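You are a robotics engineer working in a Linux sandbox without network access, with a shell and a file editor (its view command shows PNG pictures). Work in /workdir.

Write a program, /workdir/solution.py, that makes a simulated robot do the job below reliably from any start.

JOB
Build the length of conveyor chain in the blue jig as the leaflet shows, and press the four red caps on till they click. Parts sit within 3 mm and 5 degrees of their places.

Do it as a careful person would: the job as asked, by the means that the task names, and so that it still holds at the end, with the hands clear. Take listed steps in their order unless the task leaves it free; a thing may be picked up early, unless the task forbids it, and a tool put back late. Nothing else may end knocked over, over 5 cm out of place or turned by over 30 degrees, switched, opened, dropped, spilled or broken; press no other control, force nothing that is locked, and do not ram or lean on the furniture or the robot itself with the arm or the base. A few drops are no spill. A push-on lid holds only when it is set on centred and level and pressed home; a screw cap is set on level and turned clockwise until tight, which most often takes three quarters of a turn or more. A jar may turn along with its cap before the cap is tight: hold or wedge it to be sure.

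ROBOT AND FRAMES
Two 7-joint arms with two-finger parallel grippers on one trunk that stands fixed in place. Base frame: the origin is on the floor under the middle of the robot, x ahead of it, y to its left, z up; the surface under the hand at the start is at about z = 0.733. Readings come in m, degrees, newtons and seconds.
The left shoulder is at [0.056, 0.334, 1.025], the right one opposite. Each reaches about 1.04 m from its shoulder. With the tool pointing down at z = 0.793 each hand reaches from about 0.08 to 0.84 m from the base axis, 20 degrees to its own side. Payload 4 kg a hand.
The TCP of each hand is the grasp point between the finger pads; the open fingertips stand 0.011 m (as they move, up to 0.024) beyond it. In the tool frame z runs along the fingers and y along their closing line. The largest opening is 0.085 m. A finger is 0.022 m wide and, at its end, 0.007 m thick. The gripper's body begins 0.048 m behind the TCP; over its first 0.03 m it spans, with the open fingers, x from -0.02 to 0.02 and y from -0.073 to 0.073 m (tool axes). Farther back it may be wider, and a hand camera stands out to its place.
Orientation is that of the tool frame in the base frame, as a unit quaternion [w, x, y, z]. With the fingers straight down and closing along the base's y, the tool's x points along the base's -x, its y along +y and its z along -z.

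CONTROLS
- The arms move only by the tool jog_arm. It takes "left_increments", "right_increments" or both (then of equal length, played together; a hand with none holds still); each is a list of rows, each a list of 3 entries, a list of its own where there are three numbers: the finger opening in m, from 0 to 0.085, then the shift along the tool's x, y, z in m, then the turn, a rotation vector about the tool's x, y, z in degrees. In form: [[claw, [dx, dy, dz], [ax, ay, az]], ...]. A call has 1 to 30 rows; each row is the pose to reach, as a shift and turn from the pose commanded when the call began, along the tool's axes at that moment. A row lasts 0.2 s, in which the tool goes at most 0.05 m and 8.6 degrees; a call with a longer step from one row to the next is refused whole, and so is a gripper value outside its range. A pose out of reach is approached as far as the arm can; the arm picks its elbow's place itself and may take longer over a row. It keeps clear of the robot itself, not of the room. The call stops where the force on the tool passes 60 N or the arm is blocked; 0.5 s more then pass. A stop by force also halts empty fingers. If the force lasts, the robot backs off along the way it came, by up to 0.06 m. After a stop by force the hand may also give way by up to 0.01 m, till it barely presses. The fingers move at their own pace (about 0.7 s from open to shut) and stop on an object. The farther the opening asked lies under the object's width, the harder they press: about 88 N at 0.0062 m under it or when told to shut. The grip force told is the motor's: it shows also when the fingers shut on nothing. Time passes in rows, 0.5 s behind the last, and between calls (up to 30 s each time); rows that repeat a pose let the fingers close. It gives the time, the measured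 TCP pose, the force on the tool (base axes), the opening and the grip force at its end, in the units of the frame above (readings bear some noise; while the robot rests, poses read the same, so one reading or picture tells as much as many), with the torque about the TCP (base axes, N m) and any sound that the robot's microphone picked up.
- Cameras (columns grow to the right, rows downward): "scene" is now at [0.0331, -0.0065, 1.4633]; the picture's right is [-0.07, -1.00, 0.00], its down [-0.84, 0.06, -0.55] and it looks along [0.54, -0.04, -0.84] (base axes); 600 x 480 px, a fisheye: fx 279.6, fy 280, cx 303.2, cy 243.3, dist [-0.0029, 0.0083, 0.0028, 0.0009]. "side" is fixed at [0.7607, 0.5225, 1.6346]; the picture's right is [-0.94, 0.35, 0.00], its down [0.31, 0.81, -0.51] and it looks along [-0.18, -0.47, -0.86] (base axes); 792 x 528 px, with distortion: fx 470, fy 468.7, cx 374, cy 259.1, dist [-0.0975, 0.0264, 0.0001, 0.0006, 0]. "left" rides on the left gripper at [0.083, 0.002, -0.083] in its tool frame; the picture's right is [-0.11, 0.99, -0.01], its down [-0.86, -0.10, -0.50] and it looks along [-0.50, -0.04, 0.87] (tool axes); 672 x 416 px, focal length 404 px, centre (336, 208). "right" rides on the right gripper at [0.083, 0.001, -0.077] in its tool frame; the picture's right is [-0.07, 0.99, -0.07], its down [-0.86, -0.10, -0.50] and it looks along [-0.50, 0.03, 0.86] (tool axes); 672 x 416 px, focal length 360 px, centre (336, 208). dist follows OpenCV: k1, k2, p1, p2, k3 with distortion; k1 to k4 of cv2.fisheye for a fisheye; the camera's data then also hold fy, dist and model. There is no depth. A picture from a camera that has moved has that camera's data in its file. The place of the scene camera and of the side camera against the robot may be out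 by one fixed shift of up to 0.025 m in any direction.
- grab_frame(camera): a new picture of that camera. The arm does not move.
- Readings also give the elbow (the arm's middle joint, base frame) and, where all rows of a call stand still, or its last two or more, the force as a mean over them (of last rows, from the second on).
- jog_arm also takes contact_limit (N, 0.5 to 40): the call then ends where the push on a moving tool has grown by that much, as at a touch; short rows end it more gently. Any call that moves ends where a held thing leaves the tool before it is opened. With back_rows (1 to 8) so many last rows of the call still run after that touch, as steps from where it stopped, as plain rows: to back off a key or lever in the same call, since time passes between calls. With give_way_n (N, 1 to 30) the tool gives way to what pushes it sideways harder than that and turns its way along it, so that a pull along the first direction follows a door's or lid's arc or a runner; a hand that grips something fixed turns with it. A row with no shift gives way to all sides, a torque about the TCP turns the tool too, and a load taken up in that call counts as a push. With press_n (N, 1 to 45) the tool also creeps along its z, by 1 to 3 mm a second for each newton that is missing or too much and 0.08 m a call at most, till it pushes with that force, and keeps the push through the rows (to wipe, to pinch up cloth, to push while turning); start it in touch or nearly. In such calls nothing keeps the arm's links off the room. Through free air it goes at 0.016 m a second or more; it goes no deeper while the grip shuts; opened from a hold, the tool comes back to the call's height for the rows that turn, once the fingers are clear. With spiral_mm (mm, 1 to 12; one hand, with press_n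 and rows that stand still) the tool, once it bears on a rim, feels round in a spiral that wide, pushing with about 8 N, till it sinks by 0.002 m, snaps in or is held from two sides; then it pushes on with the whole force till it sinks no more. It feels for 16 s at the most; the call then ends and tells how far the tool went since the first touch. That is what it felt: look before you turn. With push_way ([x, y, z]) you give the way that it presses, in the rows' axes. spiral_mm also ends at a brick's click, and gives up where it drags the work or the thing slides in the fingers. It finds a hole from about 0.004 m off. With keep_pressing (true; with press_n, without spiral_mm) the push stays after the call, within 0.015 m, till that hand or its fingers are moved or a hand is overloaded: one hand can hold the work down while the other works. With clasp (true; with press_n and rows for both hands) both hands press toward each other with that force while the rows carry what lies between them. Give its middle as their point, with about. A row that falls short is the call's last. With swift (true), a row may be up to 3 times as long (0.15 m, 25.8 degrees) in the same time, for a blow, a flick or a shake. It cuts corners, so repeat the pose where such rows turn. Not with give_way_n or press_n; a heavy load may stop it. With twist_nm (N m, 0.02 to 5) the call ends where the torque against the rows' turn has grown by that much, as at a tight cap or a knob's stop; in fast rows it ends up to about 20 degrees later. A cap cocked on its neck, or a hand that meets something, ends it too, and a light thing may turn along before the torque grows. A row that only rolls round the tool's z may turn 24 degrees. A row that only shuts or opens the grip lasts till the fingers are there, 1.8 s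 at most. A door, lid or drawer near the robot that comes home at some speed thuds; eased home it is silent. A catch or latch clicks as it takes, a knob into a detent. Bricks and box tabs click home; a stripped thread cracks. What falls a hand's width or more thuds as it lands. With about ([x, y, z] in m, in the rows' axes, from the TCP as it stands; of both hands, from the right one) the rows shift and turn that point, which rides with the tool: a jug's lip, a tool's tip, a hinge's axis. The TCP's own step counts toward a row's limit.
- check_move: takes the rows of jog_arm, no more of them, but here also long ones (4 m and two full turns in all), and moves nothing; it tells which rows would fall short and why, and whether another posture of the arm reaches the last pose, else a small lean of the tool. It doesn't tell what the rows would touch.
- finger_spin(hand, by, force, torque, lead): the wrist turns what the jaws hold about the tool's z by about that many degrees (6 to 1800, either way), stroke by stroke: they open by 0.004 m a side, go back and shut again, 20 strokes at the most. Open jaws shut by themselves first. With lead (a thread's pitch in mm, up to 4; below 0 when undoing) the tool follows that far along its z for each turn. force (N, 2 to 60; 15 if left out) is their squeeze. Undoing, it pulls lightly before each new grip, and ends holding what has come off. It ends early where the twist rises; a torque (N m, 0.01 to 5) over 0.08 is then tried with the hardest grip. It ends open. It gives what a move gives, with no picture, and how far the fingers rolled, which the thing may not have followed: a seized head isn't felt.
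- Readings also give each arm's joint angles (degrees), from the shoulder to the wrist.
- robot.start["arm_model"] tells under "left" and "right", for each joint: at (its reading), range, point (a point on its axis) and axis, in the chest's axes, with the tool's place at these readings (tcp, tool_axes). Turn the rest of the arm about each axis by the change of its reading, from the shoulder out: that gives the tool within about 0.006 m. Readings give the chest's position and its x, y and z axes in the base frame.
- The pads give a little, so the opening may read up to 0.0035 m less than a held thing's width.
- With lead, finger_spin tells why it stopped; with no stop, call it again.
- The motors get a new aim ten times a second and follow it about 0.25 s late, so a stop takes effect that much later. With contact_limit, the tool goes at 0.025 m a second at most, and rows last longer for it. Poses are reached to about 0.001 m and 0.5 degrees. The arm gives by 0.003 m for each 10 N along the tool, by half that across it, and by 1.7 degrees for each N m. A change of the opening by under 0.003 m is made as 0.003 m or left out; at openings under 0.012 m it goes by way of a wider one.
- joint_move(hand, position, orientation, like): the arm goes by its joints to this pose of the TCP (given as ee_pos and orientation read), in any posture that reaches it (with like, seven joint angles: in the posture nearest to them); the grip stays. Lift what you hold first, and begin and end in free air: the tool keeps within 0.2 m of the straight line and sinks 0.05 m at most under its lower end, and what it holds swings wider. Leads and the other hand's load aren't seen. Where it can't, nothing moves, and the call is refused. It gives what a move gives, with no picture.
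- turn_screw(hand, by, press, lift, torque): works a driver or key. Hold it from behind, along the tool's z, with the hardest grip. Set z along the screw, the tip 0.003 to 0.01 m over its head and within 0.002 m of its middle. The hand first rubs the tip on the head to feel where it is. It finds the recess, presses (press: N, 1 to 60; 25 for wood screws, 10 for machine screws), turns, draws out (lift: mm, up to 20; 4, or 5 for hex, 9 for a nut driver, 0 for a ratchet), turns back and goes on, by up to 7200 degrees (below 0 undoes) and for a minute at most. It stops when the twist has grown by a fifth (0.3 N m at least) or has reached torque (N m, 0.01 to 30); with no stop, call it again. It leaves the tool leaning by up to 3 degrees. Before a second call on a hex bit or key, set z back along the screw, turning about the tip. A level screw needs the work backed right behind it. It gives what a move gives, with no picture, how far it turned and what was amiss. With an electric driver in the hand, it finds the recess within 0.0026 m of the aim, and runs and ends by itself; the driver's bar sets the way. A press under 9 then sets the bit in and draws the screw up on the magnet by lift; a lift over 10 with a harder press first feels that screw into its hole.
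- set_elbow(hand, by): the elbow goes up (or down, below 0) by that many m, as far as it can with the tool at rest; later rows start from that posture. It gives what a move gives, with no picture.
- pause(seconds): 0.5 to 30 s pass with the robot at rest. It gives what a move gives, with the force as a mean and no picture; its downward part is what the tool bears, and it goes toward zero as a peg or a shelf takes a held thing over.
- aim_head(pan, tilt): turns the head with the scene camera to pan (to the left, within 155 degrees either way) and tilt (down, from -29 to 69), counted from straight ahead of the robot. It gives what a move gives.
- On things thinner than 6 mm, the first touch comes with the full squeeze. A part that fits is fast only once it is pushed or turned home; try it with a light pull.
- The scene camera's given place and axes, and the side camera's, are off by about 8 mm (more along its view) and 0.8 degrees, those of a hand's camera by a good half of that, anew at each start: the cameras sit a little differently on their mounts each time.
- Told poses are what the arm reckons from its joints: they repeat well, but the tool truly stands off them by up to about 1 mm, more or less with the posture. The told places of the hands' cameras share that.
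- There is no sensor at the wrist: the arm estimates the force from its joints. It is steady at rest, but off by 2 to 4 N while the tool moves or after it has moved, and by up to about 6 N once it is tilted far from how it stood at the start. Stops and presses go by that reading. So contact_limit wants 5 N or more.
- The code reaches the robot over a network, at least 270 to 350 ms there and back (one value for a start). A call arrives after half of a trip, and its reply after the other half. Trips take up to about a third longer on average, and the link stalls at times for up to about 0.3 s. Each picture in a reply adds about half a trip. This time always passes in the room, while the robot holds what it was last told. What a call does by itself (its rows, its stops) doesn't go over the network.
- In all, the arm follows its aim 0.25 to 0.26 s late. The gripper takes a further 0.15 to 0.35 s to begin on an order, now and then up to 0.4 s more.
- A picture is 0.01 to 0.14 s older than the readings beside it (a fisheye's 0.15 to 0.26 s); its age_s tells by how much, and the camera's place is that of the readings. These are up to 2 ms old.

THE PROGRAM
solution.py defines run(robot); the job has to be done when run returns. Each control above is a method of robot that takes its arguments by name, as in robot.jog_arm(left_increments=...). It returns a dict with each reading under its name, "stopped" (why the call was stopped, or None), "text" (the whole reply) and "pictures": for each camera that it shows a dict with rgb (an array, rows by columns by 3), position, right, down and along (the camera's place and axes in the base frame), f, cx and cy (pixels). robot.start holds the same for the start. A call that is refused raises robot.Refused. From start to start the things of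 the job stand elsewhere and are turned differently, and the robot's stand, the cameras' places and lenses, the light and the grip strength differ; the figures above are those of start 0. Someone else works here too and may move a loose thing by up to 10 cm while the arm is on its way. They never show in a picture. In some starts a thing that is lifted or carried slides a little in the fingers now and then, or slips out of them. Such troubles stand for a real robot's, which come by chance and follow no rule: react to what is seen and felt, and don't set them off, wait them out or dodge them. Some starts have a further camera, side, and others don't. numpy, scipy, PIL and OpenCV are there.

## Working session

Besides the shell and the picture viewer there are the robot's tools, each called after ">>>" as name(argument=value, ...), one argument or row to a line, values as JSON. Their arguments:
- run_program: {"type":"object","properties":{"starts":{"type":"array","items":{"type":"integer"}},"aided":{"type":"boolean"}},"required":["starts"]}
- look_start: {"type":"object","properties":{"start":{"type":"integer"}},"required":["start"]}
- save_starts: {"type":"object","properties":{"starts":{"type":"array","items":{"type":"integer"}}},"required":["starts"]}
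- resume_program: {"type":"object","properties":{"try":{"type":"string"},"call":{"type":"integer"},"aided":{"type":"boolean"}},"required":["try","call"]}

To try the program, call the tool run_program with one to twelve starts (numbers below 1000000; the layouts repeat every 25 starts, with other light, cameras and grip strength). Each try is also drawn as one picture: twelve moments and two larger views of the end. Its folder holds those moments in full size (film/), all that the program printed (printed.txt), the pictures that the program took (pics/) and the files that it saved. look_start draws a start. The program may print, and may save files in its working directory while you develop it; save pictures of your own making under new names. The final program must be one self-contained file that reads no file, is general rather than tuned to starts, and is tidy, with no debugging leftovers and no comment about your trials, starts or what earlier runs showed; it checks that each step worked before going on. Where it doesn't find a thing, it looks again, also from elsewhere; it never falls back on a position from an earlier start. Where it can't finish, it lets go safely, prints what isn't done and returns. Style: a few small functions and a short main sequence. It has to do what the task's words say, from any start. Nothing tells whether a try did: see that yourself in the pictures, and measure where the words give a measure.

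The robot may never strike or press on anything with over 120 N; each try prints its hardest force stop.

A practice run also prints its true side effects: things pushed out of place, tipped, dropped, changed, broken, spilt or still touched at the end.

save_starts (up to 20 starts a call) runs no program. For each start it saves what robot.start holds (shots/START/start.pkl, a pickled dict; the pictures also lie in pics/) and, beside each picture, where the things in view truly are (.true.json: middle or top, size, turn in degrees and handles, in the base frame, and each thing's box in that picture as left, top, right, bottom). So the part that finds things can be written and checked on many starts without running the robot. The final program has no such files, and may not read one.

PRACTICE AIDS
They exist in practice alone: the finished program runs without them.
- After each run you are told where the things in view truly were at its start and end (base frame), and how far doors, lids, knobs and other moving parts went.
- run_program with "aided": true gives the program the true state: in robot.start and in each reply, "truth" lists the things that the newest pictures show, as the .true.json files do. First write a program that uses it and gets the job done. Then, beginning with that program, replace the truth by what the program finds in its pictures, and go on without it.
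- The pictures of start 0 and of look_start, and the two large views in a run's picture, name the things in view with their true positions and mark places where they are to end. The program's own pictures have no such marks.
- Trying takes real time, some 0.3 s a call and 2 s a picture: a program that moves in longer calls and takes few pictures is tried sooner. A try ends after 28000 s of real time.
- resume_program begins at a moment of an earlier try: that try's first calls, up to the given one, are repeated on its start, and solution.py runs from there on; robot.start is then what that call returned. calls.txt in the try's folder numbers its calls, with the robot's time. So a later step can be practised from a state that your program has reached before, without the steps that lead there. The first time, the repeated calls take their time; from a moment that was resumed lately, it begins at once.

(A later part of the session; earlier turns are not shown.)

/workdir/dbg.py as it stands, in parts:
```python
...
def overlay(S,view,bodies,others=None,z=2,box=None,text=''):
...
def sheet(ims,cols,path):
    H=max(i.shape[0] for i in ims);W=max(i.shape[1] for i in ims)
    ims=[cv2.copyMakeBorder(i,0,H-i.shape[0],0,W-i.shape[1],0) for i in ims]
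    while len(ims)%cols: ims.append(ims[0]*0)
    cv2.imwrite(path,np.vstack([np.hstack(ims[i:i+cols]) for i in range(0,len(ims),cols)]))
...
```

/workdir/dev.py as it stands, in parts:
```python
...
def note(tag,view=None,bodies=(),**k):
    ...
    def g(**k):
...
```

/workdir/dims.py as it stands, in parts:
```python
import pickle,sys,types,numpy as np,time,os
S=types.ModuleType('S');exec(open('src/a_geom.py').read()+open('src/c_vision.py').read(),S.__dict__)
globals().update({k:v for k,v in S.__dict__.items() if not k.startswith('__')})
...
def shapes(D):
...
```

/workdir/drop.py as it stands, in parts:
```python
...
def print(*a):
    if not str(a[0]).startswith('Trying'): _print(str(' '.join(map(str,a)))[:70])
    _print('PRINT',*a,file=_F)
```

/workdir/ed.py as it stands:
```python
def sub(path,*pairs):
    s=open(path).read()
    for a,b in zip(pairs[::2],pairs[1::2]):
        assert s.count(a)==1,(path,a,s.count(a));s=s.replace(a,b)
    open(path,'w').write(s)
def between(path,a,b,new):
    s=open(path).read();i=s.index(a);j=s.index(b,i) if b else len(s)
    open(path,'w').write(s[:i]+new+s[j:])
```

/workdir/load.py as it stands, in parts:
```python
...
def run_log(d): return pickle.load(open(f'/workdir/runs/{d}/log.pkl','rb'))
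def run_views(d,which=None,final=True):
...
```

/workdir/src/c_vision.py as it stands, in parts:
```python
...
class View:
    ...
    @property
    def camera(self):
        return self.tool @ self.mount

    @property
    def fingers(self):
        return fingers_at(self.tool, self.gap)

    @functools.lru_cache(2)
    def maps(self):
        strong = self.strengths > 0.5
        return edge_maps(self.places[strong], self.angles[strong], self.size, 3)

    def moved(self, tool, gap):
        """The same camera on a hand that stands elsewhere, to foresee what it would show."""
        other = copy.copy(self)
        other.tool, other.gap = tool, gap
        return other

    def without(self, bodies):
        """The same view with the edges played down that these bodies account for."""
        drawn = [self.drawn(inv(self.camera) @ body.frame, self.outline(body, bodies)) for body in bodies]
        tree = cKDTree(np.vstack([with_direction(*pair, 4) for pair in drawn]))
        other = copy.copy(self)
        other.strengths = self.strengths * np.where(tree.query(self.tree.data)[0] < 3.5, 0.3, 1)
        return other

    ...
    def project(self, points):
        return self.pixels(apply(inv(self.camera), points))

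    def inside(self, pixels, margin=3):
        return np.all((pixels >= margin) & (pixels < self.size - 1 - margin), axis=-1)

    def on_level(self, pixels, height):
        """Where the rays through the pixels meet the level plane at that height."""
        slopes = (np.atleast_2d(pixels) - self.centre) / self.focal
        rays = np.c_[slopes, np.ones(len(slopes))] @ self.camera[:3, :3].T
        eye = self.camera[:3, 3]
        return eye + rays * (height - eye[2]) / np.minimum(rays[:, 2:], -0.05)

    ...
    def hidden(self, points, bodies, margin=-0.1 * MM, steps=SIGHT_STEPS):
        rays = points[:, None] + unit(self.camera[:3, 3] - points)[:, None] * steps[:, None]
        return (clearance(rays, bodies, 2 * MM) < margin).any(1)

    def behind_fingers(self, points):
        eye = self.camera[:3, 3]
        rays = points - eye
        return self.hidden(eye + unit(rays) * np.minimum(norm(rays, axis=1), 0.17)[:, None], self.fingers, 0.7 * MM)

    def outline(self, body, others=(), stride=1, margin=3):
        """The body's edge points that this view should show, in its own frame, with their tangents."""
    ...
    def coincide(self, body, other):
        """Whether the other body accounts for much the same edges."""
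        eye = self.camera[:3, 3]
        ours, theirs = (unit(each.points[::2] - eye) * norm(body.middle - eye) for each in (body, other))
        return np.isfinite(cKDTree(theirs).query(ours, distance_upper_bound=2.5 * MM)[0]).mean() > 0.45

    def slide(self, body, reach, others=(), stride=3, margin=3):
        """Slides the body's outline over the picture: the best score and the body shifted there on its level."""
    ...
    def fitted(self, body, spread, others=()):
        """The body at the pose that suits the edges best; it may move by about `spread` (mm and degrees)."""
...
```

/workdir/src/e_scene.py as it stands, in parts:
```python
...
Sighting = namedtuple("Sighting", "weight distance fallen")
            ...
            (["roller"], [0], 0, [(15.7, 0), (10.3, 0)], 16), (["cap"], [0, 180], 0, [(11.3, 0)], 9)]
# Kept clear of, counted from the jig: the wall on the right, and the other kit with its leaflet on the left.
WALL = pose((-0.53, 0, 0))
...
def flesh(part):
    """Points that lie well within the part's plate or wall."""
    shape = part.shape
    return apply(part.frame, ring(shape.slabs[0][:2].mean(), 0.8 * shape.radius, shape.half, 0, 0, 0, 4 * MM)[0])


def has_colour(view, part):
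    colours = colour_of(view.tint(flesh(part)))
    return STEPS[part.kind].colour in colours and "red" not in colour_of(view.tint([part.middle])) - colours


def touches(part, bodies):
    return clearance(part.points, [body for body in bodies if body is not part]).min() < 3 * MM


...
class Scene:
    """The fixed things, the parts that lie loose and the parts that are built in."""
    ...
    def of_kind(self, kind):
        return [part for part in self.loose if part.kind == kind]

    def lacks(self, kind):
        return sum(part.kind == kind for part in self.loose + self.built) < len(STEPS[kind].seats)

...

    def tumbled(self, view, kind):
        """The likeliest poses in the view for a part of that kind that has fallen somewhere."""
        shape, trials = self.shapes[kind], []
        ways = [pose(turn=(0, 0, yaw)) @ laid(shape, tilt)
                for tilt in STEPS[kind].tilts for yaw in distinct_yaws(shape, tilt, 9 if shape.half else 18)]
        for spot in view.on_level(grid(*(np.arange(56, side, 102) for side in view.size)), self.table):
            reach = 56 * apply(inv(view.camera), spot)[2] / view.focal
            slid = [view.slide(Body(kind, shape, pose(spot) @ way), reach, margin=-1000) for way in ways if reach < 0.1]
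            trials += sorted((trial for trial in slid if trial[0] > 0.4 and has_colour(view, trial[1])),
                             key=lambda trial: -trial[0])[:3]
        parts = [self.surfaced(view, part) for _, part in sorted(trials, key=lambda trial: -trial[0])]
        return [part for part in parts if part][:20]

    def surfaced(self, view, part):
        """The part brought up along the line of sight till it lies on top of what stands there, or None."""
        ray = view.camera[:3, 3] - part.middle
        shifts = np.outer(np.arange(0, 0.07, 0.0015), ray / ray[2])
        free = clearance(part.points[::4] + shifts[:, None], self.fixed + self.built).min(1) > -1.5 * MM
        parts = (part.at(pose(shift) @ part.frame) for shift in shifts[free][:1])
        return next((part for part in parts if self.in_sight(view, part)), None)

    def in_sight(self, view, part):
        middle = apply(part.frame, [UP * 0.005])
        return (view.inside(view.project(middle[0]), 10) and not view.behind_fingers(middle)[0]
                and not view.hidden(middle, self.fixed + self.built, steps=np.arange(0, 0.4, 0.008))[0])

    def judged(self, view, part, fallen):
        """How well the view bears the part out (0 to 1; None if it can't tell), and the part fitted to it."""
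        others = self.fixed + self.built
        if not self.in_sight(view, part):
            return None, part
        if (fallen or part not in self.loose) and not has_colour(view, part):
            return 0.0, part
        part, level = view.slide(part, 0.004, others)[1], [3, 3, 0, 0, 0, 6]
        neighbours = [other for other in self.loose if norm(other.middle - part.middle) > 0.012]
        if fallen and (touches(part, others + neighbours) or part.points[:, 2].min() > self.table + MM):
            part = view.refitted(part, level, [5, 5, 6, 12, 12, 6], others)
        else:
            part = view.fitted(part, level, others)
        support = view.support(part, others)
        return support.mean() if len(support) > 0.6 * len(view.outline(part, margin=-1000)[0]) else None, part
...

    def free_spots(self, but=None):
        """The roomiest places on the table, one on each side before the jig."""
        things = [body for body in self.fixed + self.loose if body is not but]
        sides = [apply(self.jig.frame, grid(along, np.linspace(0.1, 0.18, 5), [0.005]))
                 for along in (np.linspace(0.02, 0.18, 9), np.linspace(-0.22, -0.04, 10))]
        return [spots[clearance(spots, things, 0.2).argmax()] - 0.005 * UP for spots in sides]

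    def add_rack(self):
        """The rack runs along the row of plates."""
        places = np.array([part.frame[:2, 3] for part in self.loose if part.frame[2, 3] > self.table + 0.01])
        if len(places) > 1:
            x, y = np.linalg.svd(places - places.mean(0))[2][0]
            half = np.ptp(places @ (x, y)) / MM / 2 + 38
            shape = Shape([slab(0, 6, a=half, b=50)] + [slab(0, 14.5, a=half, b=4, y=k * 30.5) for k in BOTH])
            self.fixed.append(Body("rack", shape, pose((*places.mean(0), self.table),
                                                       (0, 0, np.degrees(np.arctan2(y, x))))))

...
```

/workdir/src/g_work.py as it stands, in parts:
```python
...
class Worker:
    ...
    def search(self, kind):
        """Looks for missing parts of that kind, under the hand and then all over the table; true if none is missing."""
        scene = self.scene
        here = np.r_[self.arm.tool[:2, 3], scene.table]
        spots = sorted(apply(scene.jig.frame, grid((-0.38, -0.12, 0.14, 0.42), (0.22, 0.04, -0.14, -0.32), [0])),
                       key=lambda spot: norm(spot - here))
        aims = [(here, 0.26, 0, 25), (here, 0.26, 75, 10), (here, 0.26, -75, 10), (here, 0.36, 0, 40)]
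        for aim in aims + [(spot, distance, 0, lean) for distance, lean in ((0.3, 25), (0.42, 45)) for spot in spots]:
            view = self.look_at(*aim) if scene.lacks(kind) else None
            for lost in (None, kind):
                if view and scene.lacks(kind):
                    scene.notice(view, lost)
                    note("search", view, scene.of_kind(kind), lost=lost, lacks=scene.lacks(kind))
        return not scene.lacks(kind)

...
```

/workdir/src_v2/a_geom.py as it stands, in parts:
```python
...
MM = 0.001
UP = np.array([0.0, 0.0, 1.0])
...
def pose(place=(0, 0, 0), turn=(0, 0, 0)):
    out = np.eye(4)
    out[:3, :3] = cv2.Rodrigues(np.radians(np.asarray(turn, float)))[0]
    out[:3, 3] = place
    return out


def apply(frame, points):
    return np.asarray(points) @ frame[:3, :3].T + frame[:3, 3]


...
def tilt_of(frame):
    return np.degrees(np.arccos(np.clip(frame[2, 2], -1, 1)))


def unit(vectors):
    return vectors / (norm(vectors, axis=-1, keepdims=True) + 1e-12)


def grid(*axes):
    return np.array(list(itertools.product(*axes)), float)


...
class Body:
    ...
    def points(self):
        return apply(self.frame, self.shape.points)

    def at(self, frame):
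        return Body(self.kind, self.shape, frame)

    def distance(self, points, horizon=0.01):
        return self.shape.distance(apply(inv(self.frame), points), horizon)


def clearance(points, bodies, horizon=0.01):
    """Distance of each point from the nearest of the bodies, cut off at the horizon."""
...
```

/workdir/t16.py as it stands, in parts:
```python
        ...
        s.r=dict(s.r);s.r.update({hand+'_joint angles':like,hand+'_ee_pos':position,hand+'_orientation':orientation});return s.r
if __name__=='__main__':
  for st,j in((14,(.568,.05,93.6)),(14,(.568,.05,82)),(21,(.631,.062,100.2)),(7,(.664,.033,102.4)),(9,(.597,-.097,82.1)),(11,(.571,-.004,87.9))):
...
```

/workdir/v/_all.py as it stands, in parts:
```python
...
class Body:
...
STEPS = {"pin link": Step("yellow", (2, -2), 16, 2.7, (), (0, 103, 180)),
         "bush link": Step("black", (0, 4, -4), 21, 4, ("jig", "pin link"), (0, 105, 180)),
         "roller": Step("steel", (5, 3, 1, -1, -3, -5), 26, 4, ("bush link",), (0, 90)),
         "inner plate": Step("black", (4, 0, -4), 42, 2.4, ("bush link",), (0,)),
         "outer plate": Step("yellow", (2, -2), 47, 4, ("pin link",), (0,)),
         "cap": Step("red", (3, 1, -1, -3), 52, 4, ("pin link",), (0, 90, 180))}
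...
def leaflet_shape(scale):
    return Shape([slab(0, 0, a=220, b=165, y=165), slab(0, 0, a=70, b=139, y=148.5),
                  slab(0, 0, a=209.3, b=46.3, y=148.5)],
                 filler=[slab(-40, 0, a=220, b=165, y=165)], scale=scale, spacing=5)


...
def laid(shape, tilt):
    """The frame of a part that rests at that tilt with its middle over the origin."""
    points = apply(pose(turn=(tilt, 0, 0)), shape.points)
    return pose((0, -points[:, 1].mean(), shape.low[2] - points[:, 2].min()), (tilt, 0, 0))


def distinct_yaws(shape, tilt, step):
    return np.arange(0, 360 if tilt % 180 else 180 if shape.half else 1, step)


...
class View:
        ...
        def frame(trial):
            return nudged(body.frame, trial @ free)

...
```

View /workdir/v/show.png

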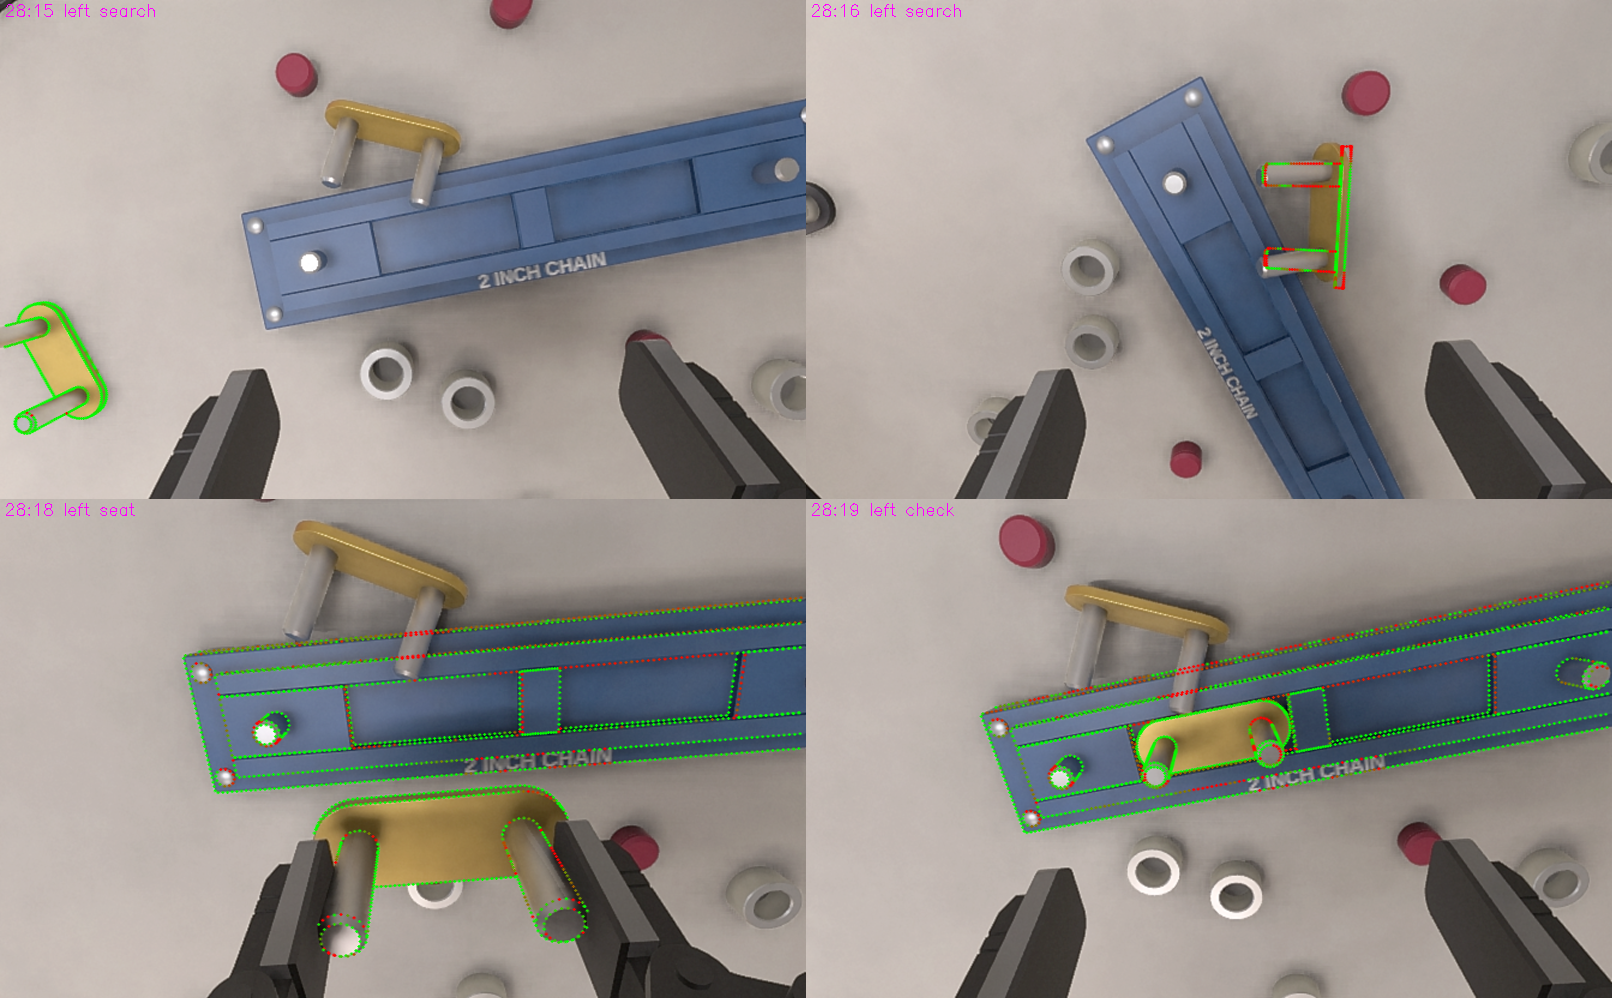

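```bash
cd /workdir && rm -rf src_v3 && cp -r src src_v3 && cat drop.py && cat > cases.py <<'E'
from load import *
def scene_at(d,no):
    """The scene as it was before the search that holds view no; the lost kind."""
    L=run_log(d);c=[e for e in L if e['t']=='cal'][0];i=[k for k,e in enumerate(L) if e['t']=='view' and e['no']==no][0]
    j=max(k for k in range(i) if L[k]['t']=='state');s=L[j];sc=Scene(c['jig'],c['scale']);kind=s['k']['kind']
    sc.loose=[Body(k,sc.shapes[k],f) for k,f in [e for e in L if e['t']=='state'][0]['loose']];sc.add_rack()
    sc.loose=[Body(k,sc.shapes[k],f) for k,f in s['loose']];sc.built=[Body(k,sc.shapes[k],f) for k,f in s['built']]
    sc.fixed+=[Body(k,leaflet_shape(h[0]/.22),f) for k,f,h in s['fixed'] if k=='leaflet']
    for e in L[j:i]:
        if e['t']=='note' and e['tag']=='close' and e['bodies']:
            b=Body(kind,sc.shapes[kind],e['bodies'][0][1]);sc.loose=[p for p in sc.loose if p.kind!=kind or norm(p.middle-b.middle)>.012]
    for p in sc.loose: sc.sightings[p]=Sighting(5,.3,False)
    return sc,kind
if __name__=='__main__':
    C=[]
    for f in sorted(glob.glob('runs/01[2-9]_*/log.pkl')):
        d=f.split('/')[1];N=[e for e in run_log(d) if e['t']=='note'];G=[]
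        for a,e in zip(N,N[1:]):
            if e['tag']=='search':
                if a['tag']!='search': G.append([])
                if G and e['no'] not in G[-1]: G[-1].append(e['no'])
        C+=[(d,g[:3]) for g in G if d not in('016_start25','016_start48','013_start3')]
    pickle.dump(C,open('cases.pkl','wb'));print(len(C),sum(len(g) for _,g in C));print(*[d.replace('start','')+':'+','.join(map(str,g)) for d,g in C])
E
python3 - <<'E'
from ed import *
sub('src/e_scene.py','''for part in self.loose if part.frame[2, 3] > self.table + 0.01])
        if len(places) > 1:
''','''for part in self.loose if "plate" in part.kind])
        places = np.array([place for place in places if norm(place - np.median(places, 0)) < 0.19])
        if len(places) > 1:
''')
E
python3 cases.py
```

```text
# ---- development only: forced drops
_pick=Worker.pick;_SEEN=set();_RNG=[]
def _droppick(self,part,grip):
    _pick(self,part,grip);arm=self.arm;key=len(self.scene.built)
    if not _RNG: _RNG.append(np.random.default_rng(int(self.scene.scale*1e6)))
    g=_RNG[0]
    if key in _SEEN: return
    _SEEN.add(key)
    if g.random()>{'roller':.15,'cap':.35}.get(part.kind,.3): return
    for _ in range(200):
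        t=pose((*g.uniform(-.04,.04,2),0.005))@arm.aim@pose(turn=(0,g.uniform(-60,60),g.uniform(-20,20)))
        P=apply(t,hand_points(FULL_GAP))
        if arm.linkage.strain(t)<.3 and P[:,2].min()>arm.floor and clearance(P,arm.tall_things).min()>.009: break
    else: t=arm.aim
    arm.travel(t);note('DROP',tilt=tilt_of(arm.tool@arm.held.frame));arm.held=None;arm.jog(opening=arm.gap+.01);arm.read(arm.robot.pause(seconds=1),arm.aim)
    raise Trouble('')
Worker.pick=_droppick
def print(*a):
    if not str(a[0]).startswith('Trying'): _print(str(' '.join(map(str,a)))[:70])
    _print('PRINT',*a,file=_F)
129 146
013_1:23 013_12:30 013_12:53 013_13:21 013_13:35 013_2:17,18,19 013_2:34 013_21:33 013_21:35 013_5:17 013_5:22 013_5:24 013_6:40 013_6:57 013_7:14 013_7:62 013_7:64 013_7:66 013_7:68 013_9:24 013_9:62 013_9:73 013_9:78 014_15:15 014_15:20 014_15:31 014_15:45 014_15:71 014_15:82 014_15:84 014_16:15 014_16:20 014_16:22 014_16:30 014_16:32 014_16:37 014_16:63 014_16:71 014_16:76 014_16:78 014_16:80 014_16:82 014_16:84 014_16:86,87,88 014_17:24 014_17:26 014_17:49 014_17:54 014_17:62,63,64 014_17:100 014_18:15 014_18:20 014_18:22 014_18:33 014_18:62 014_18:76 014_18:81,82,83 014_18:87 014_18:89 014_18:94 014_18:96 014_19:21 014_19:26 014_19:31 014_19:57 014_19:59 014_19:73 014_19:81 014_19:86 014_20:18 014_20:29 014_20:31 014_20:36 014_20:38,39 014_20:47 014_20:58 014_20:69 014_20:80 014_20:89 014_22:15 014_22:20 014_22:28 014_22:39 014_22:47 014_22:55 014_22:78,79,80 014_22:120,121,122 014_22:162,163,164 014_23:15 014_23:17 014_23:25 014_23:45 014_23:53 014_23:58 014_23:66 014_23:68 014_23:70 014_23:72 014_23:74 014_23:76 014_23:78 014_23:83 014_23:85 014_23:87 014_23:89 014_23:91 014_23:93 014_23:95 014_23:97 014_23:99 014_23:101 014_24:18 014_24:20 014_24:31 014_24:54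 014_24:60 014_24:75 014_24:83,84 014_24:89 014_24:91 016_28:15,16 016_33:39 016_35:21 016_35:32 016_40:18 016_41:18 016_41:32 016_42:63 016_47:36
```

```bash
cd /workdir && python3 - <<'E'
from ed import *
between('src/e_scene.py','    def tumbled(','    def free_spots','''    def tumbled(self, view, kind):
        """The likeliest poses in the view for a part of that kind that has fallen somewhere."""
        shape, trials = self.shapes[kind], []
        ways = [pose(turn=(0, 0, yaw)) @ laid(shape, tilt) for tilt in STEPS[kind].tilts + (60,) * ("link" in kind)
                for yaw in distinct_yaws(shape, tilt, 9 if shape.half else 18)]
        for spot in view.on_level(grid(*(np.arange(56, side, 102) for side in view.size)), self.table + 0.004):
            reach = 56 * apply(inv(view.camera), spot)[2] / view.focal
            slid = [view.slide(Body(kind, shape, pose(spot) @ way), reach, margin=-1000) for way in ways if reach < 0.1]
            trials += best(3, (trial for trial in slid if trial[0] > 0.35 and has_colour(view, trial[1])))
        return [part for _, part in best(14, (trial for trial in trials if self.in_sight(view, trial[1], [])))]

    def landed(self, view, part, things):
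        """The part moved along the line of sight to each height at which it lies on the table or on a thing."""
        ray = view.camera[:3, 3] - part.middle
        shifts = np.outer(np.arange(0.3, 70, 1.2) * MM + self.table - part.points[:, 2].min(), ray / ray[2])
        free = clearance(part.points[::4] + shifts[:, None], things).min(1) > -1.2 * MM
        return [part.at(pose(shift) @ part.frame) for shift in shifts[free & ~np.r_[False, free[:-1]]]]

    def settled(self, view, part, things):
        """A fallen part fitted to the view: flat on the table, unless it clearly lies or leans on a thing."""
        def sound(fit):
            return clearance(fit.points, things).min() > -2 * MM and fit.points[:, 2].min() > self.table - 2 * MM

        plain = view.fitted(view.slide(self.landed(view, levelled(part), [])[0], 0.006)[1], LEVEL)
        near = [thing for thing in things if thing.distance(plain.points).min() < 0.006]
        fits = [(view.score(plain, near) + 0.08, plain)]
        if near and not (fits[0][0] > 0.85 and sound(plain)):
            starts = best(4, (view.slide(start, 0.012) for start in rocked(part)))
            for rough in (view.fitted(start, [4, 4, 8, 10, 10, 8]) for _, start in starts):
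                for fit in (view.fitted(start, [2, 2, 1, 5, 5, 3], near) for start in self.landed(view, rough, things)):
                    fits.append((view.score(fit, near), fit))
        return max(fits, key=lambda fit: fit[0] * sound(fit[1]))[1]

    def in_sight(self, view, part, things):
        middle = apply(part.frame, [UP * 0.005])
        return (view.inside(view.project(middle[0]), 10) and not view.behind_fingers(middle)[0]
                and not view.hidden(middle, things, steps=np.arange(0, 0.4, 0.008))[0])

    def judged(self, view, part, fallen):
        """How well the view bears the part out (0 to 1; None if it can't tell), and the part fitted to it."""
        others, known = self.fixed + self.built, part in self.loose
        if not self.in_sight(view, part, [] if fallen else others):
            return None, part
        if (fallen or not known) and not has_colour(view, part):
            return 0.0, part
        if fallen:
            things = others + [other for other in self.loose if norm(other.middle - part.middle) > 0.008]
            view = view.without(tuple(things))
            part = self.settled(view, part, things)
        else:
            part = view.fitted(view.slide(part, 0.004, others)[1], LEVEL, others)
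        support = view.support(part, others)
        return support.mean() if len(support) > 0.6 * len(view.outline(part, margin=-1000)[0]) else None, part

    def notice(self, view, lost=None, thorough=False):
        """Brings the list of loose parts up to date with the view; returns those that it shows."""
        eye, claims, guesses = view.camera[:3, 3], [], self.loose + list(self.guesses(view))
        if thorough:
            guesses += self.tumbled(view.without(tuple(self.fixed + self.built + self.loose)), lost)
        for guess in guesses:
            known = self.sightings.get(guess)
            fresh = not any(norm(other.middle - guess.middle) < 0.008 for other in self.loose)
            fallen = known.fallen if known else guess.kind == lost and fresh
            score, part = self.judged(view, guess, fallen)
            if score is not None and score > (0.38 if known else 0.55):
                weight = (score - 0.35) * len(view.outline(part)[0]) ** 0.5
                self.sightings[part] = Sighting(weight, norm(part.middle - eye), fallen)
                claims.append(part)
            elif known and (score is None or norm(part.middle - eye) > 1.5 * known.distance and score > 0.2):
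                claims.append(guess)
        before, self.loose = self.loose, []
        for part in sorted(claims, key=self.sightings.get, reverse=True):
            alike = [other for other in self.built if STEPS[other.kind].colour == STEPS[part.kind].colour]
            overlap = (clearance(flesh(part), self.of_kind(part.kind)) < -MM).mean()
            if overlap < 0.15 and not any(view.coincide(part, other) for other in self.loose + alike):
                self.loose.append(part)
        return [part for part in self.loose if part not in before]

''')
sub('src/e_scene.py','def touches(','''def levelled(part):
    """The part turned the short way into one of the poses in which it can lie on a bare table."""
    tilt = np.radians(min(STEPS[part.kind].tilts, key=lambda tilt: abs(tilt - tilt_of(part.frame))))
    side = unit(part.frame[2, :3] * (not part.shape.half, 1, 0))
    up = part.frame[:3, :3] @ (np.cos(tilt) * UP + np.sin(tilt) * side)
    return part.turned(unit(np.cross(up, UP)) * np.degrees(np.arccos(min(up[2], 1))))


def rocked(part):
    """The part tipped by various angles about its length and across it."""
    along = unit(np.cross(UP, np.cross(part.frame[:3, 0], UP)) + 1e-6)
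    return [part.turned(roll * along + pitch * np.cross(UP, along))
            for roll, pitch in grid(range(-40, 41, 20), range(-30, 31, 15))]


def touches(''','# Kept clear of, counted','LEVEL = (3, 3, 0, 0, 0, 6)  # how far a fit may shift and turn a part that lies level\n# Kept clear of, counted')
sub('src/a_geom.py','''    def distance(self, points, horizon=0.01):''','''    def turned(self, turn):
        return self.at(pose(self.middle, turn) @ pose(-self.middle) @ self.frame)

    def distance(self, points, horizon=0.01):''','''def grid(''','''def best(count, trials):
    """So many of the (score, thing) pairs, the best first."""
    return sorted(trials, key=lambda trial: -trial[0])[:count]


def grid(''')
sub('src/c_vision.py','    def without(','    @functools.lru_cache(2)\n    def without(')
sub('src/g_work.py','''            for lost in (None, kind):
                if view and scene.lacks(kind):
                    scene.notice(view, lost)
                    note("search", view, scene.of_kind(kind), lost=lost,''','''            for thorough in (False, True):
                if view and scene.lacks(kind):
                    scene.notice(view, kind, thorough)
                    note("search", view, scene.of_kind(kind), lost=kind if thorough else None,''')
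E
cat > t19.py <<'E'
# t19.py run:view,... : lost-part search offline, with crops
from cases import *
ims=[];A=[a for a in sys.argv[1:] if ':' in a]
C=[(a.split(':')[0].replace('_','_start'),list(map(int,a.split(':')[1].split(',')))) for a in A] or [(d,g[:2]) for d,g in pickle.load(open('cases.pkl','rb'))][int(sys.argv[1])::2]
for d,g in C:
    for no in g:
        sc,kind=scene_at(d,no);(v,),_=run_views(d,[no]);old=list(sc.loose);t=time.time();th=False
        if not sc.lacks(kind): continue
        sc.notice(v,kind)
        if sc.lacks(kind): th=True;sc.notice(v,kind,True)
        new=[p for p in sc.of_kind(kind) if all(norm(p.middle-o.middle)>.008 for o in old)]
        desc=f"{d[1:3]}_{d[9:]}:{no}{'T'*th}"
        if A or len(new)!=1: print(desc,kind,[(round(tilt_of(p.frame)),round((p.points[:,2].min()-sc.table)*1e3,1),round(v.score(p,sc.fixed+sc.built),2)) for p in new],round(time.time()-t),flush=True)
        for p in new:
            u=np.clip(v.project(p.middle),80,v.size-81).astype(int);s=v.score(p,sc.fixed+sc.built)
            if A or s<.7 or len(new)>1 or min(abs(tilt_of(p.frame)-k) for k in STEPS[kind].tilts)>1:
                ims.append(dbg.overlay(S,v,[p],z=1.7,box=(*u,78),text=desc+' t%d %.2f'%(tilt_of(p.frame),s)))
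        if new and not A: break
dbg.sheet(ims,6,'v/show%s.png'%('' if A else sys.argv[1]))
E
python3 t19.py 016_28:15,16 014_17:62,63,64 014_16:71,75,76,78,86 014_23:66,83 014_18:81,82 014_20:38 014_24:83 013_2:17,18
```

```text
16_28:15T pin link [(69, np.float64(-0.4), np.float64(0.73))] 12
16_28:16T pin link [(69, np.float64(-0.2), np.float64(0.77))] 12
14_17:62T inner plate [(22, np.float64(0.3), np.float64(0.75))] 4
14_17:63T inner plate [(22, np.float64(1.9), np.float64(0.77))] 3
14_17:64T inner plate [(0, np.float64(4.3), np.float64(0.69))] 3
14_16:71 outer plate [(20, np.float64(5.7), np.float64(0.76))] 2
14_16:76 outer plate [(19, np.float64(5.5), np.float64(0.8))] 2
14_16:78 outer plate [(19, np.float64(5.6), np.float64(0.79))] 2
14_16:86T outer plate [] 8
14_23:66 inner plate [(7, np.float64(14.3), np.float64(0.89))] 1
14_23:83 outer plate [(3, np.float64(13.4), np.float64(0.93))] 1
14_18:81T cap [] 1
14_18:82T cap [] 1
14_20:38T roller [(0, np.float64(0.3), np.float64(0.69))] 3
14_24:83T cap [] 1
13_2:17T pin link [] 11
13_2:18T pin link [] 12
```

View /workdir/v/show.png

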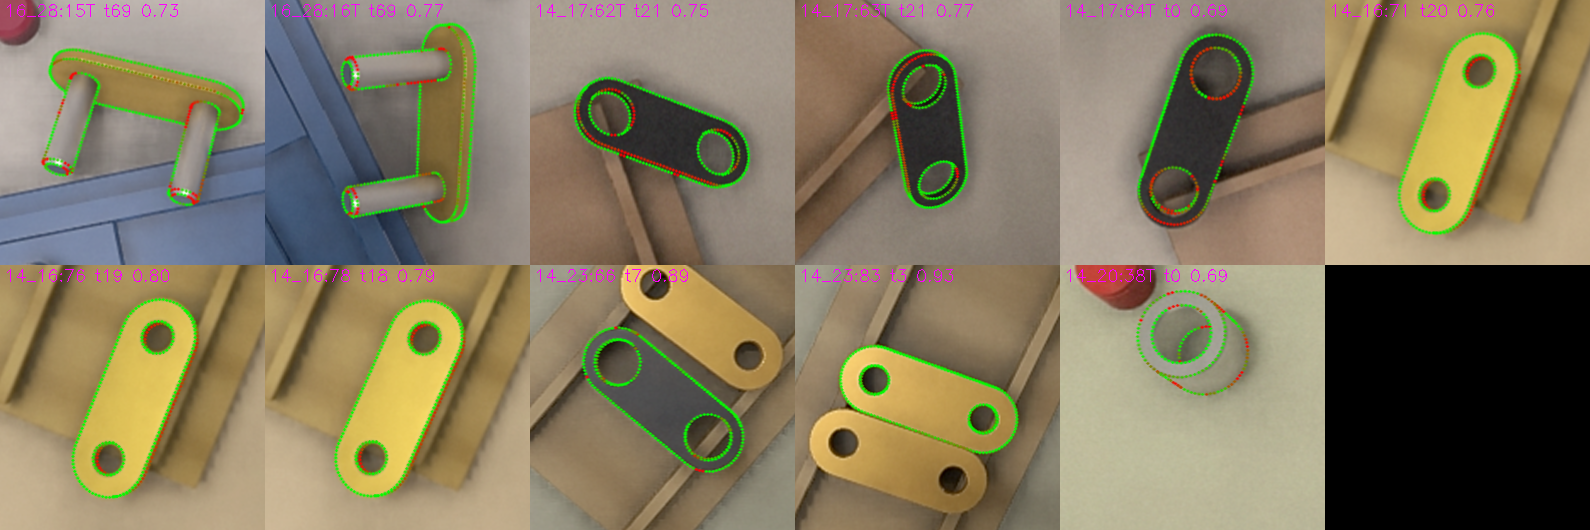

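```bash
cd /workdir && python3 - <<'E'
from ed import *
sub('src/e_scene.py','''        fits = [(view.score(plain, near) + 0.08, plain)]
        if near and not (fits[0][0] > 0.85 and sound(plain)):
''','''        flat = [plain] + [view.fitted(start, LEVEL, near) for start in self.landed(view, plain, things)]
        fits = [(view.score(fit, near) + 0.08, fit) for fit in flat]
        if near and not any(score > 0.88 and sound(fit) for score, fit in fits):
''','np.arange(0.3, 70, 1.2) * MM + self.table','np.arange(0.3, 70) * MM + self.table','things).min(1) > -1.2 * MM','things).min(1) > -0.7 * MM')
E
sed -i 's/round((p.points\[:,2\].min()-sc.table)\*1e3,1),round(v.score(p,sc.fixed+sc.built),2)/round(float(p.points[:,2].min()-sc.table)*1e3,1),round(float(v.score(p,sc.fixed+sc.built)),2)/' t19.py
export OMP_NUM_THREADS=1 OPENBLAS_NUM_THREADS=1; (python3 t19.py 0 > v/o0.txt 2>&1 &  python3 t19.py 1 > v/o1.txt 2>&1; wait); cat v/o0.txt v/o1.txt; python3 -c "
import cv2,numpy as np
a,b=[cv2.imread(f'v/show{k}.png') for k in (0,1)];cv2.imwrite('v/show.png',cv2.resize(np.vstack([a,b]),None,fx=.8,fy=.8,interpolation=cv2.INTER_AREA))"
```

```text
14_18:81T cap [] 1
14_18:82T cap [] 1
14_23:78 inner plate [] 1
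14_23:85 outer plate [(0, 14.3, 0.93), (0, 14.3, 0.94)] 0
14_23:89 outer plate [(0, 14.3, 0.94), (0, 14.3, 0.94)] 1
14_23:93 outer plate [(0, 14.3, 0.93), (0, 14.3, 0.93)] 0
14_23:97 outer plate [(0, 14.3, 0.93), (0, 14.3, 0.94)] 0
14_23:101 outer plate [(0, 14.3, 0.92), (0, 14.3, 0.94)] 1
13_2:17T pin link [] 12
13_2:18T pin link [] 11
14_16:86T outer plate [] 9
14_16:87T outer plate [] 12
14_22:162T cap [] 3
14_22:163T cap [] 3
14_23:87 outer plate [(0, 14.3, 0.92), (0, 14.3, 0.85)] 0
14_23:91 outer plate [(0, 14.3, 0.91), (0, 14.3, 0.85)] 1
14_23:95 outer plate [(0, 14.3, 0.91), (0, 14.3, 0.85)] 1
14_23:99 outer plate [(0, 14.3, 0.91), (0, 14.3, 0.83)] 1
14_24:83T cap [] 1
```

View /workdir/v/show.png

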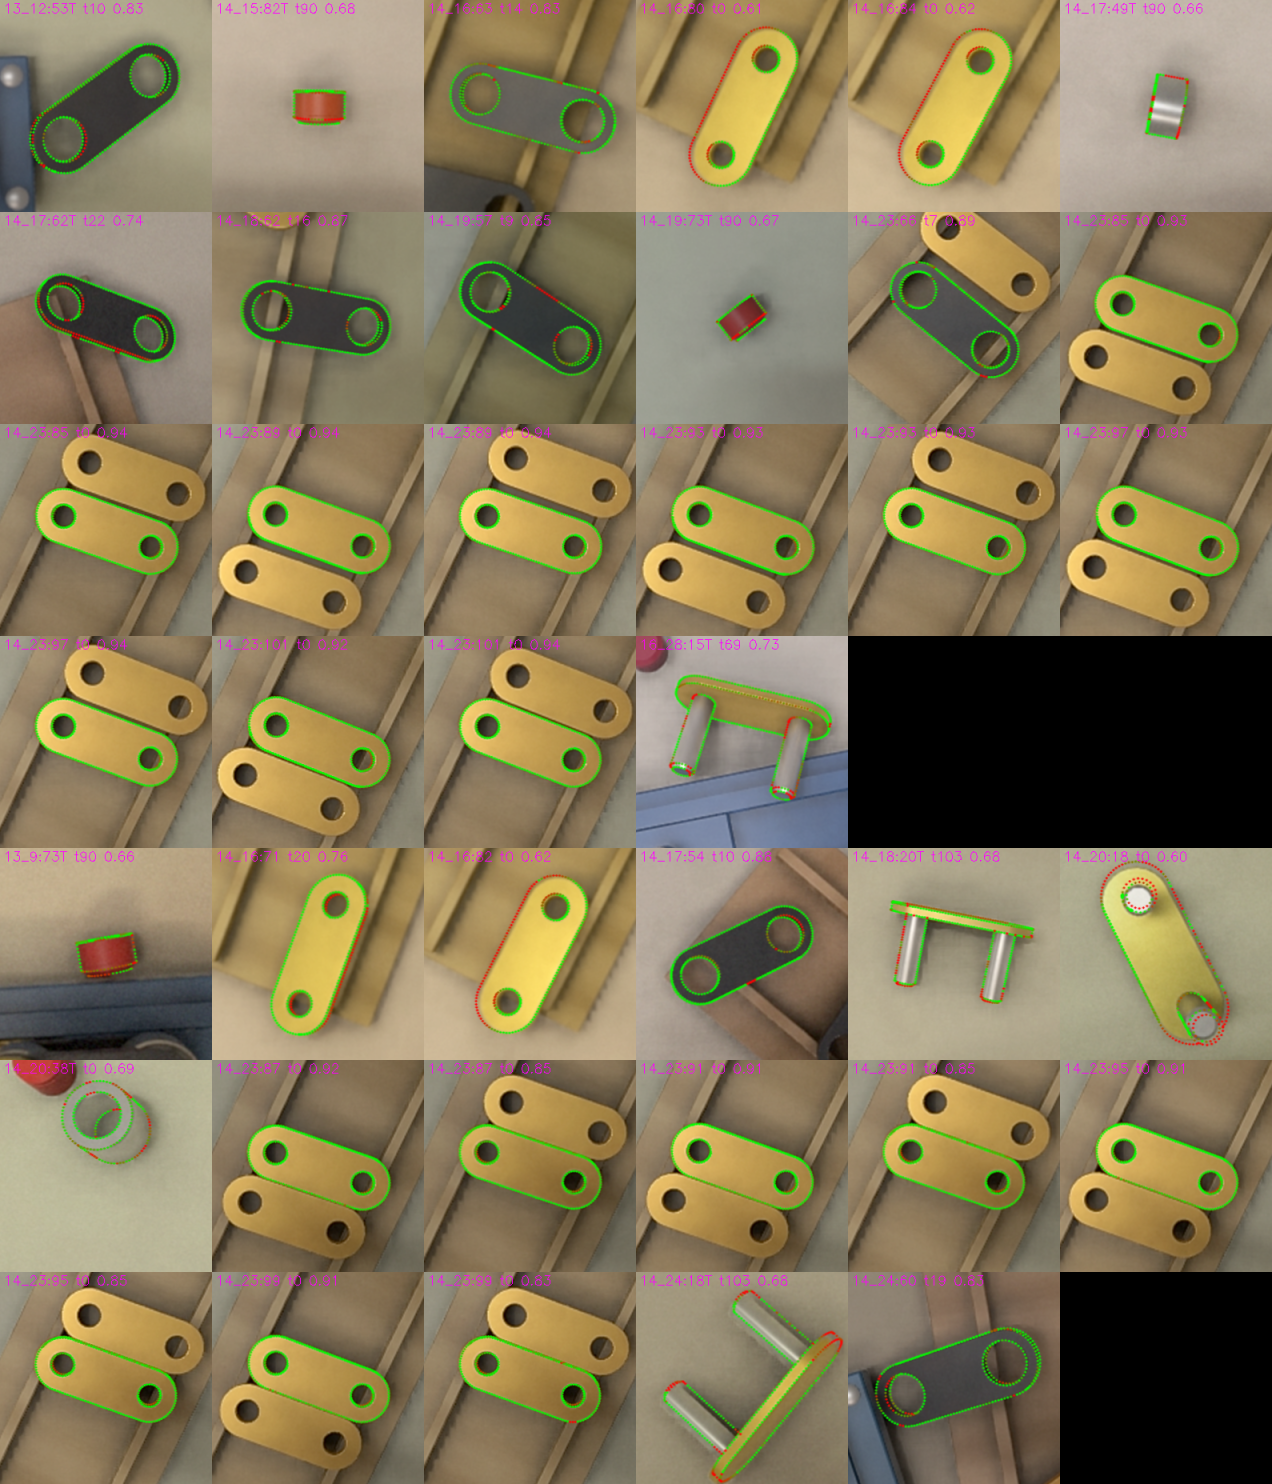

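```bash
cd /workdir && cat > t20.py <<'E'
from cases import *
d,no='014_start16',80
sc,kind=scene_at(d,no);(v,),_=run_views(d,[no])
o=S.Scene.settled
def st(self,view,part,things):
    near=[t for t in things if t.distance(part.points).min()<.01]
    for s,start in best(4,(view.slide(x,.012) for x in rocked(part))):
        r=view.fitted(start,[4,4,8,10,10,8]);print(' start %.2f t%d -> t%d %.2f z%.1f'%(s,tilt_of(start.frame),tilt_of(r.frame),view.score(r),(r.points[:,2].min()-self.table)*1e3),end=' | ')
        for l in self.landed(view,r,things):
            f=view.fitted(l,[2,2,1,5,5,3],near);print('t%d %.2f z%.1f c%.1f'%(tilt_of(f.frame),view.score(f,near),(f.points[:,2].min()-self.table)*1e3,clearance(f.points,things).min()*1e3),end='; ')
        print()
    f=o(self,view,part,things);print('=> t%d %.2f z%.1f'%(tilt_of(f.frame),view.score(f,near),(f.points[:,2].min()-self.table)*1e3));return f
S.Scene.settled=st
sc.notice(v,kind)
E
python3 t20.py
```

```text
 start 0.80 t14 -> t6 0.69 z8.3 | t8 0.63 z11.8 c-2.3; 
 start 0.77 t24 -> t19 0.70 z5.4 | t21 0.53 z8.9 c-0.3; 
 start 0.76 t0 -> t9 0.71 z7.8 | t7 0.63 z13.9 c-0.6; 
 start 0.75 t19 -> t18 0.71 z5.9 | t14 0.55 z12.6 c-1.9; 
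=> t0 0.60 z14.3
 start 0.43 t36 -> t26 0.33 z-1.6 | t27 0.27 z11.8 c-0.8; 
 start 0.42 t24 -> t22 0.31 z1.9 | t25 0.27 z9.9 c-1.6; 
 start 0.41 t36 -> t33 0.23 z-4.8 | t35 0.23 z11.8 c-1.1; 
 start 0.41 t42 -> t48 0.38 z1.8 | t49 0.38 z5.4 c-1.0; 
=> t0 0.32 z14.3
 start 0.43 t39 -> t35 0.30 z8.8 | t36 0.30 z13.5 c-0.8; 
 start 0.42 t19 -> t22 0.28 z5.4 | t26 0.28 z13.7 c-0.8; 
 start 0.42 t39 -> t41 0.29 z1.5 | t43 0.28 z4.7 c-1.3; 
 start 0.42 t49 -> t54 0.38 z-12.9 | t58 0.31 z5.8 c-0.2; 
=> t58 0.31 z5.8
 start 0.45 t39 -> t43 0.32 z7.5 | t42 0.30 z0.2 c10.0; 
 start 0.43 t14 -> t11 0.31 z9.0 | t11 0.31 z6.4 c0.4; 
 start 0.42 t24 -> t20 0.27 z5.8 | t19 0.27 z6.1 c0.1; 
 start 0.42 t19 -> t16 0.29 z10.2 | t12 0.30 z2.0 c-0.3; 
=> t0 0.27 z6.3
 start 0.46 t42 -> t42 0.32 z5.6 | t40 0.31 z1.9 c-0.6; 
 start 0.45 t49 -> t45 0.32 z-0.9 | t45 0.33 z2.8 c-0.4; 
 start 0.44 t14 -> t9 0.36 z9.6 | t9 0.36 z7.6 c1.6; 
 start 0.44 t39 -> t40 0.35 z11.1 | t38 0.33 z5.5 c-0.5; 
=> t0 0.29 z6.3
 start 0.46 t24 -> t11 0.39 z5.4 | t9 0.40 z6.8 c0.8; 
 start 0.45 t19 -> t9 0.43 z4.5 | t8 0.44 z5.8 c-0.2; 
 start 0.44 t24 -> t13 0.44 z-0.4 | t12 0.42 z5.6 c-0.4; 
 start 0.43 t0 -> t4 0.42 z4.3 | t4 0.42 z4.7 c-1.3; 
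=> t0 0.36 z6.3
 start 0.28 t49 -> t48 0.15 z-3.9 | t47 0.13 z13.6 c-0.9; 
 start 0.27 t36 -> t35 0.15 z-5.5 | t35 0.15 z9.6 c-1.8; 
 start 0.26 t39 -> t34 0.15 z10.3 | t33 0.16 z12.8 c-1.7; 
 start 0.25 t42 -> t41 0.16 z4.0 | t41 0.15 z11.5 c-1.9; 
=> t0 0.10 z14.3
 start 0.38 t19 -> t7 0.35 z11.8 | t5 0.35 z6.1 c0.1; 
 start 0.37 t49 -> t49 0.20 z-4.2 | t52 0.17 z4.4 c-1.6; 
 start 0.37 t39 -> t45 0.29 z1.4 | t47 0.28 z4.5 c-1.5; 
 start 0.37 t24 -> t15 0.32 z5.5 | t14 0.33 z5.5 c-0.5; 
=> t5 0.35 z6.1
 start 0.30 t36 -> t34 0.15 z-2.9 | t37 0.16 z3.6 c-2.4; 
 start 0.30 t14 -> t15 0.19 z5.7 | t15 0.20 z5.4 c-0.6; 
 start 0.29 t24 -> t24 0.15 z2.8 | t25 0.14 z5.7 c-1.2; 
 start 0.28 t49 -> t44 0.18 z-2.9 | t46 0.19 z4.3 c-1.7; 
=> t0 0.15 z14.3
 start 0.29 t29 -> t30 0.20 z-7.3 | t28 0.20 z10.2 c0.4; 
 start 0.28 t14 -> t12 0.19 z9.0 | t12 0.19 z10.5 c-0.9; 
 start 0.26 t24 -> t24 0.18 z3.5 | t25 0.18 z9.1 c-1.3; 
 start 0.26 t24 -> t23 0.18 z4.8 | t24 0.19 z7.1 c-0.6; 
=> t0 0.17 z14.3
 start 0.29 t24 -> t22 0.15 z4.5 | t22 0.16 z14.3 c-0.2; 
 start 0.28 t36 -> t36 0.14 z-5.7 | t38 0.14 z11.9 c-1.5; 
 start 0.28 t24 -> t23 0.16 z5.5 | t24 0.16 z13.0 c-1.5; 
 start 0.28 t42 -> t46 0.13 z-1.0 | t47 0.10 z14.0 c-0.5; 
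=> t0 0.10 z14.3
```

```bash
cd /workdir && cat > t21.py <<'E'
from cases import *
ims=[]
for d in ('016_start29','016_start47','016_start33'):
    L=run_log(d);c=[e for e in L if e['t']=='cal'][0];n=[e['no'] for e in L if e['t']=='note' and e['tag']=='close' and e['bodies'] and 'plate' in e['bodies'][0][0]]
    sc,_=scene_at(d,n[0]);rack=[b for b in sc.fixed if b.kind=='rack'][0]
    V,_=run_views(d,[4,5,6]+n[-2:])
    V=[max(V[:3],key=lambda v:v.inside(v.project(rack.points)).mean()),max(V[3:],key=lambda v:v.inside(v.project(rack.points)).mean())]
    for v in V:
        k=2.2;X,Y=np.meshgrid(np.arange(-180,180,1/k),np.arange(-65,65,1/k))
        P=v.project(apply(rack.frame,np.dstack([X*c['scale'],-Y*c['scale'],0*X+15])*MM)).astype(np.float32)
        im=cv2.remap(cv2.imread(v.file),P[...,0],P[...,1],cv2.INTER_CUBIC)
        for x in range(-160,161,20):
            for y in range(-60,61,10): cv2.circle(im,(int((x+180)*k),int((y+65)*k)),1,(255,0,0),-1)
        cv2.putText(im,'%s v%d s%.3f'%(d,v.no,c['scale']),(3,14),0,.5,(255,0,255));ims.append(im)
dbg.sheet(ims,2,'v/show.png')
E
python3 t21.py
```

```text
(no output)
```

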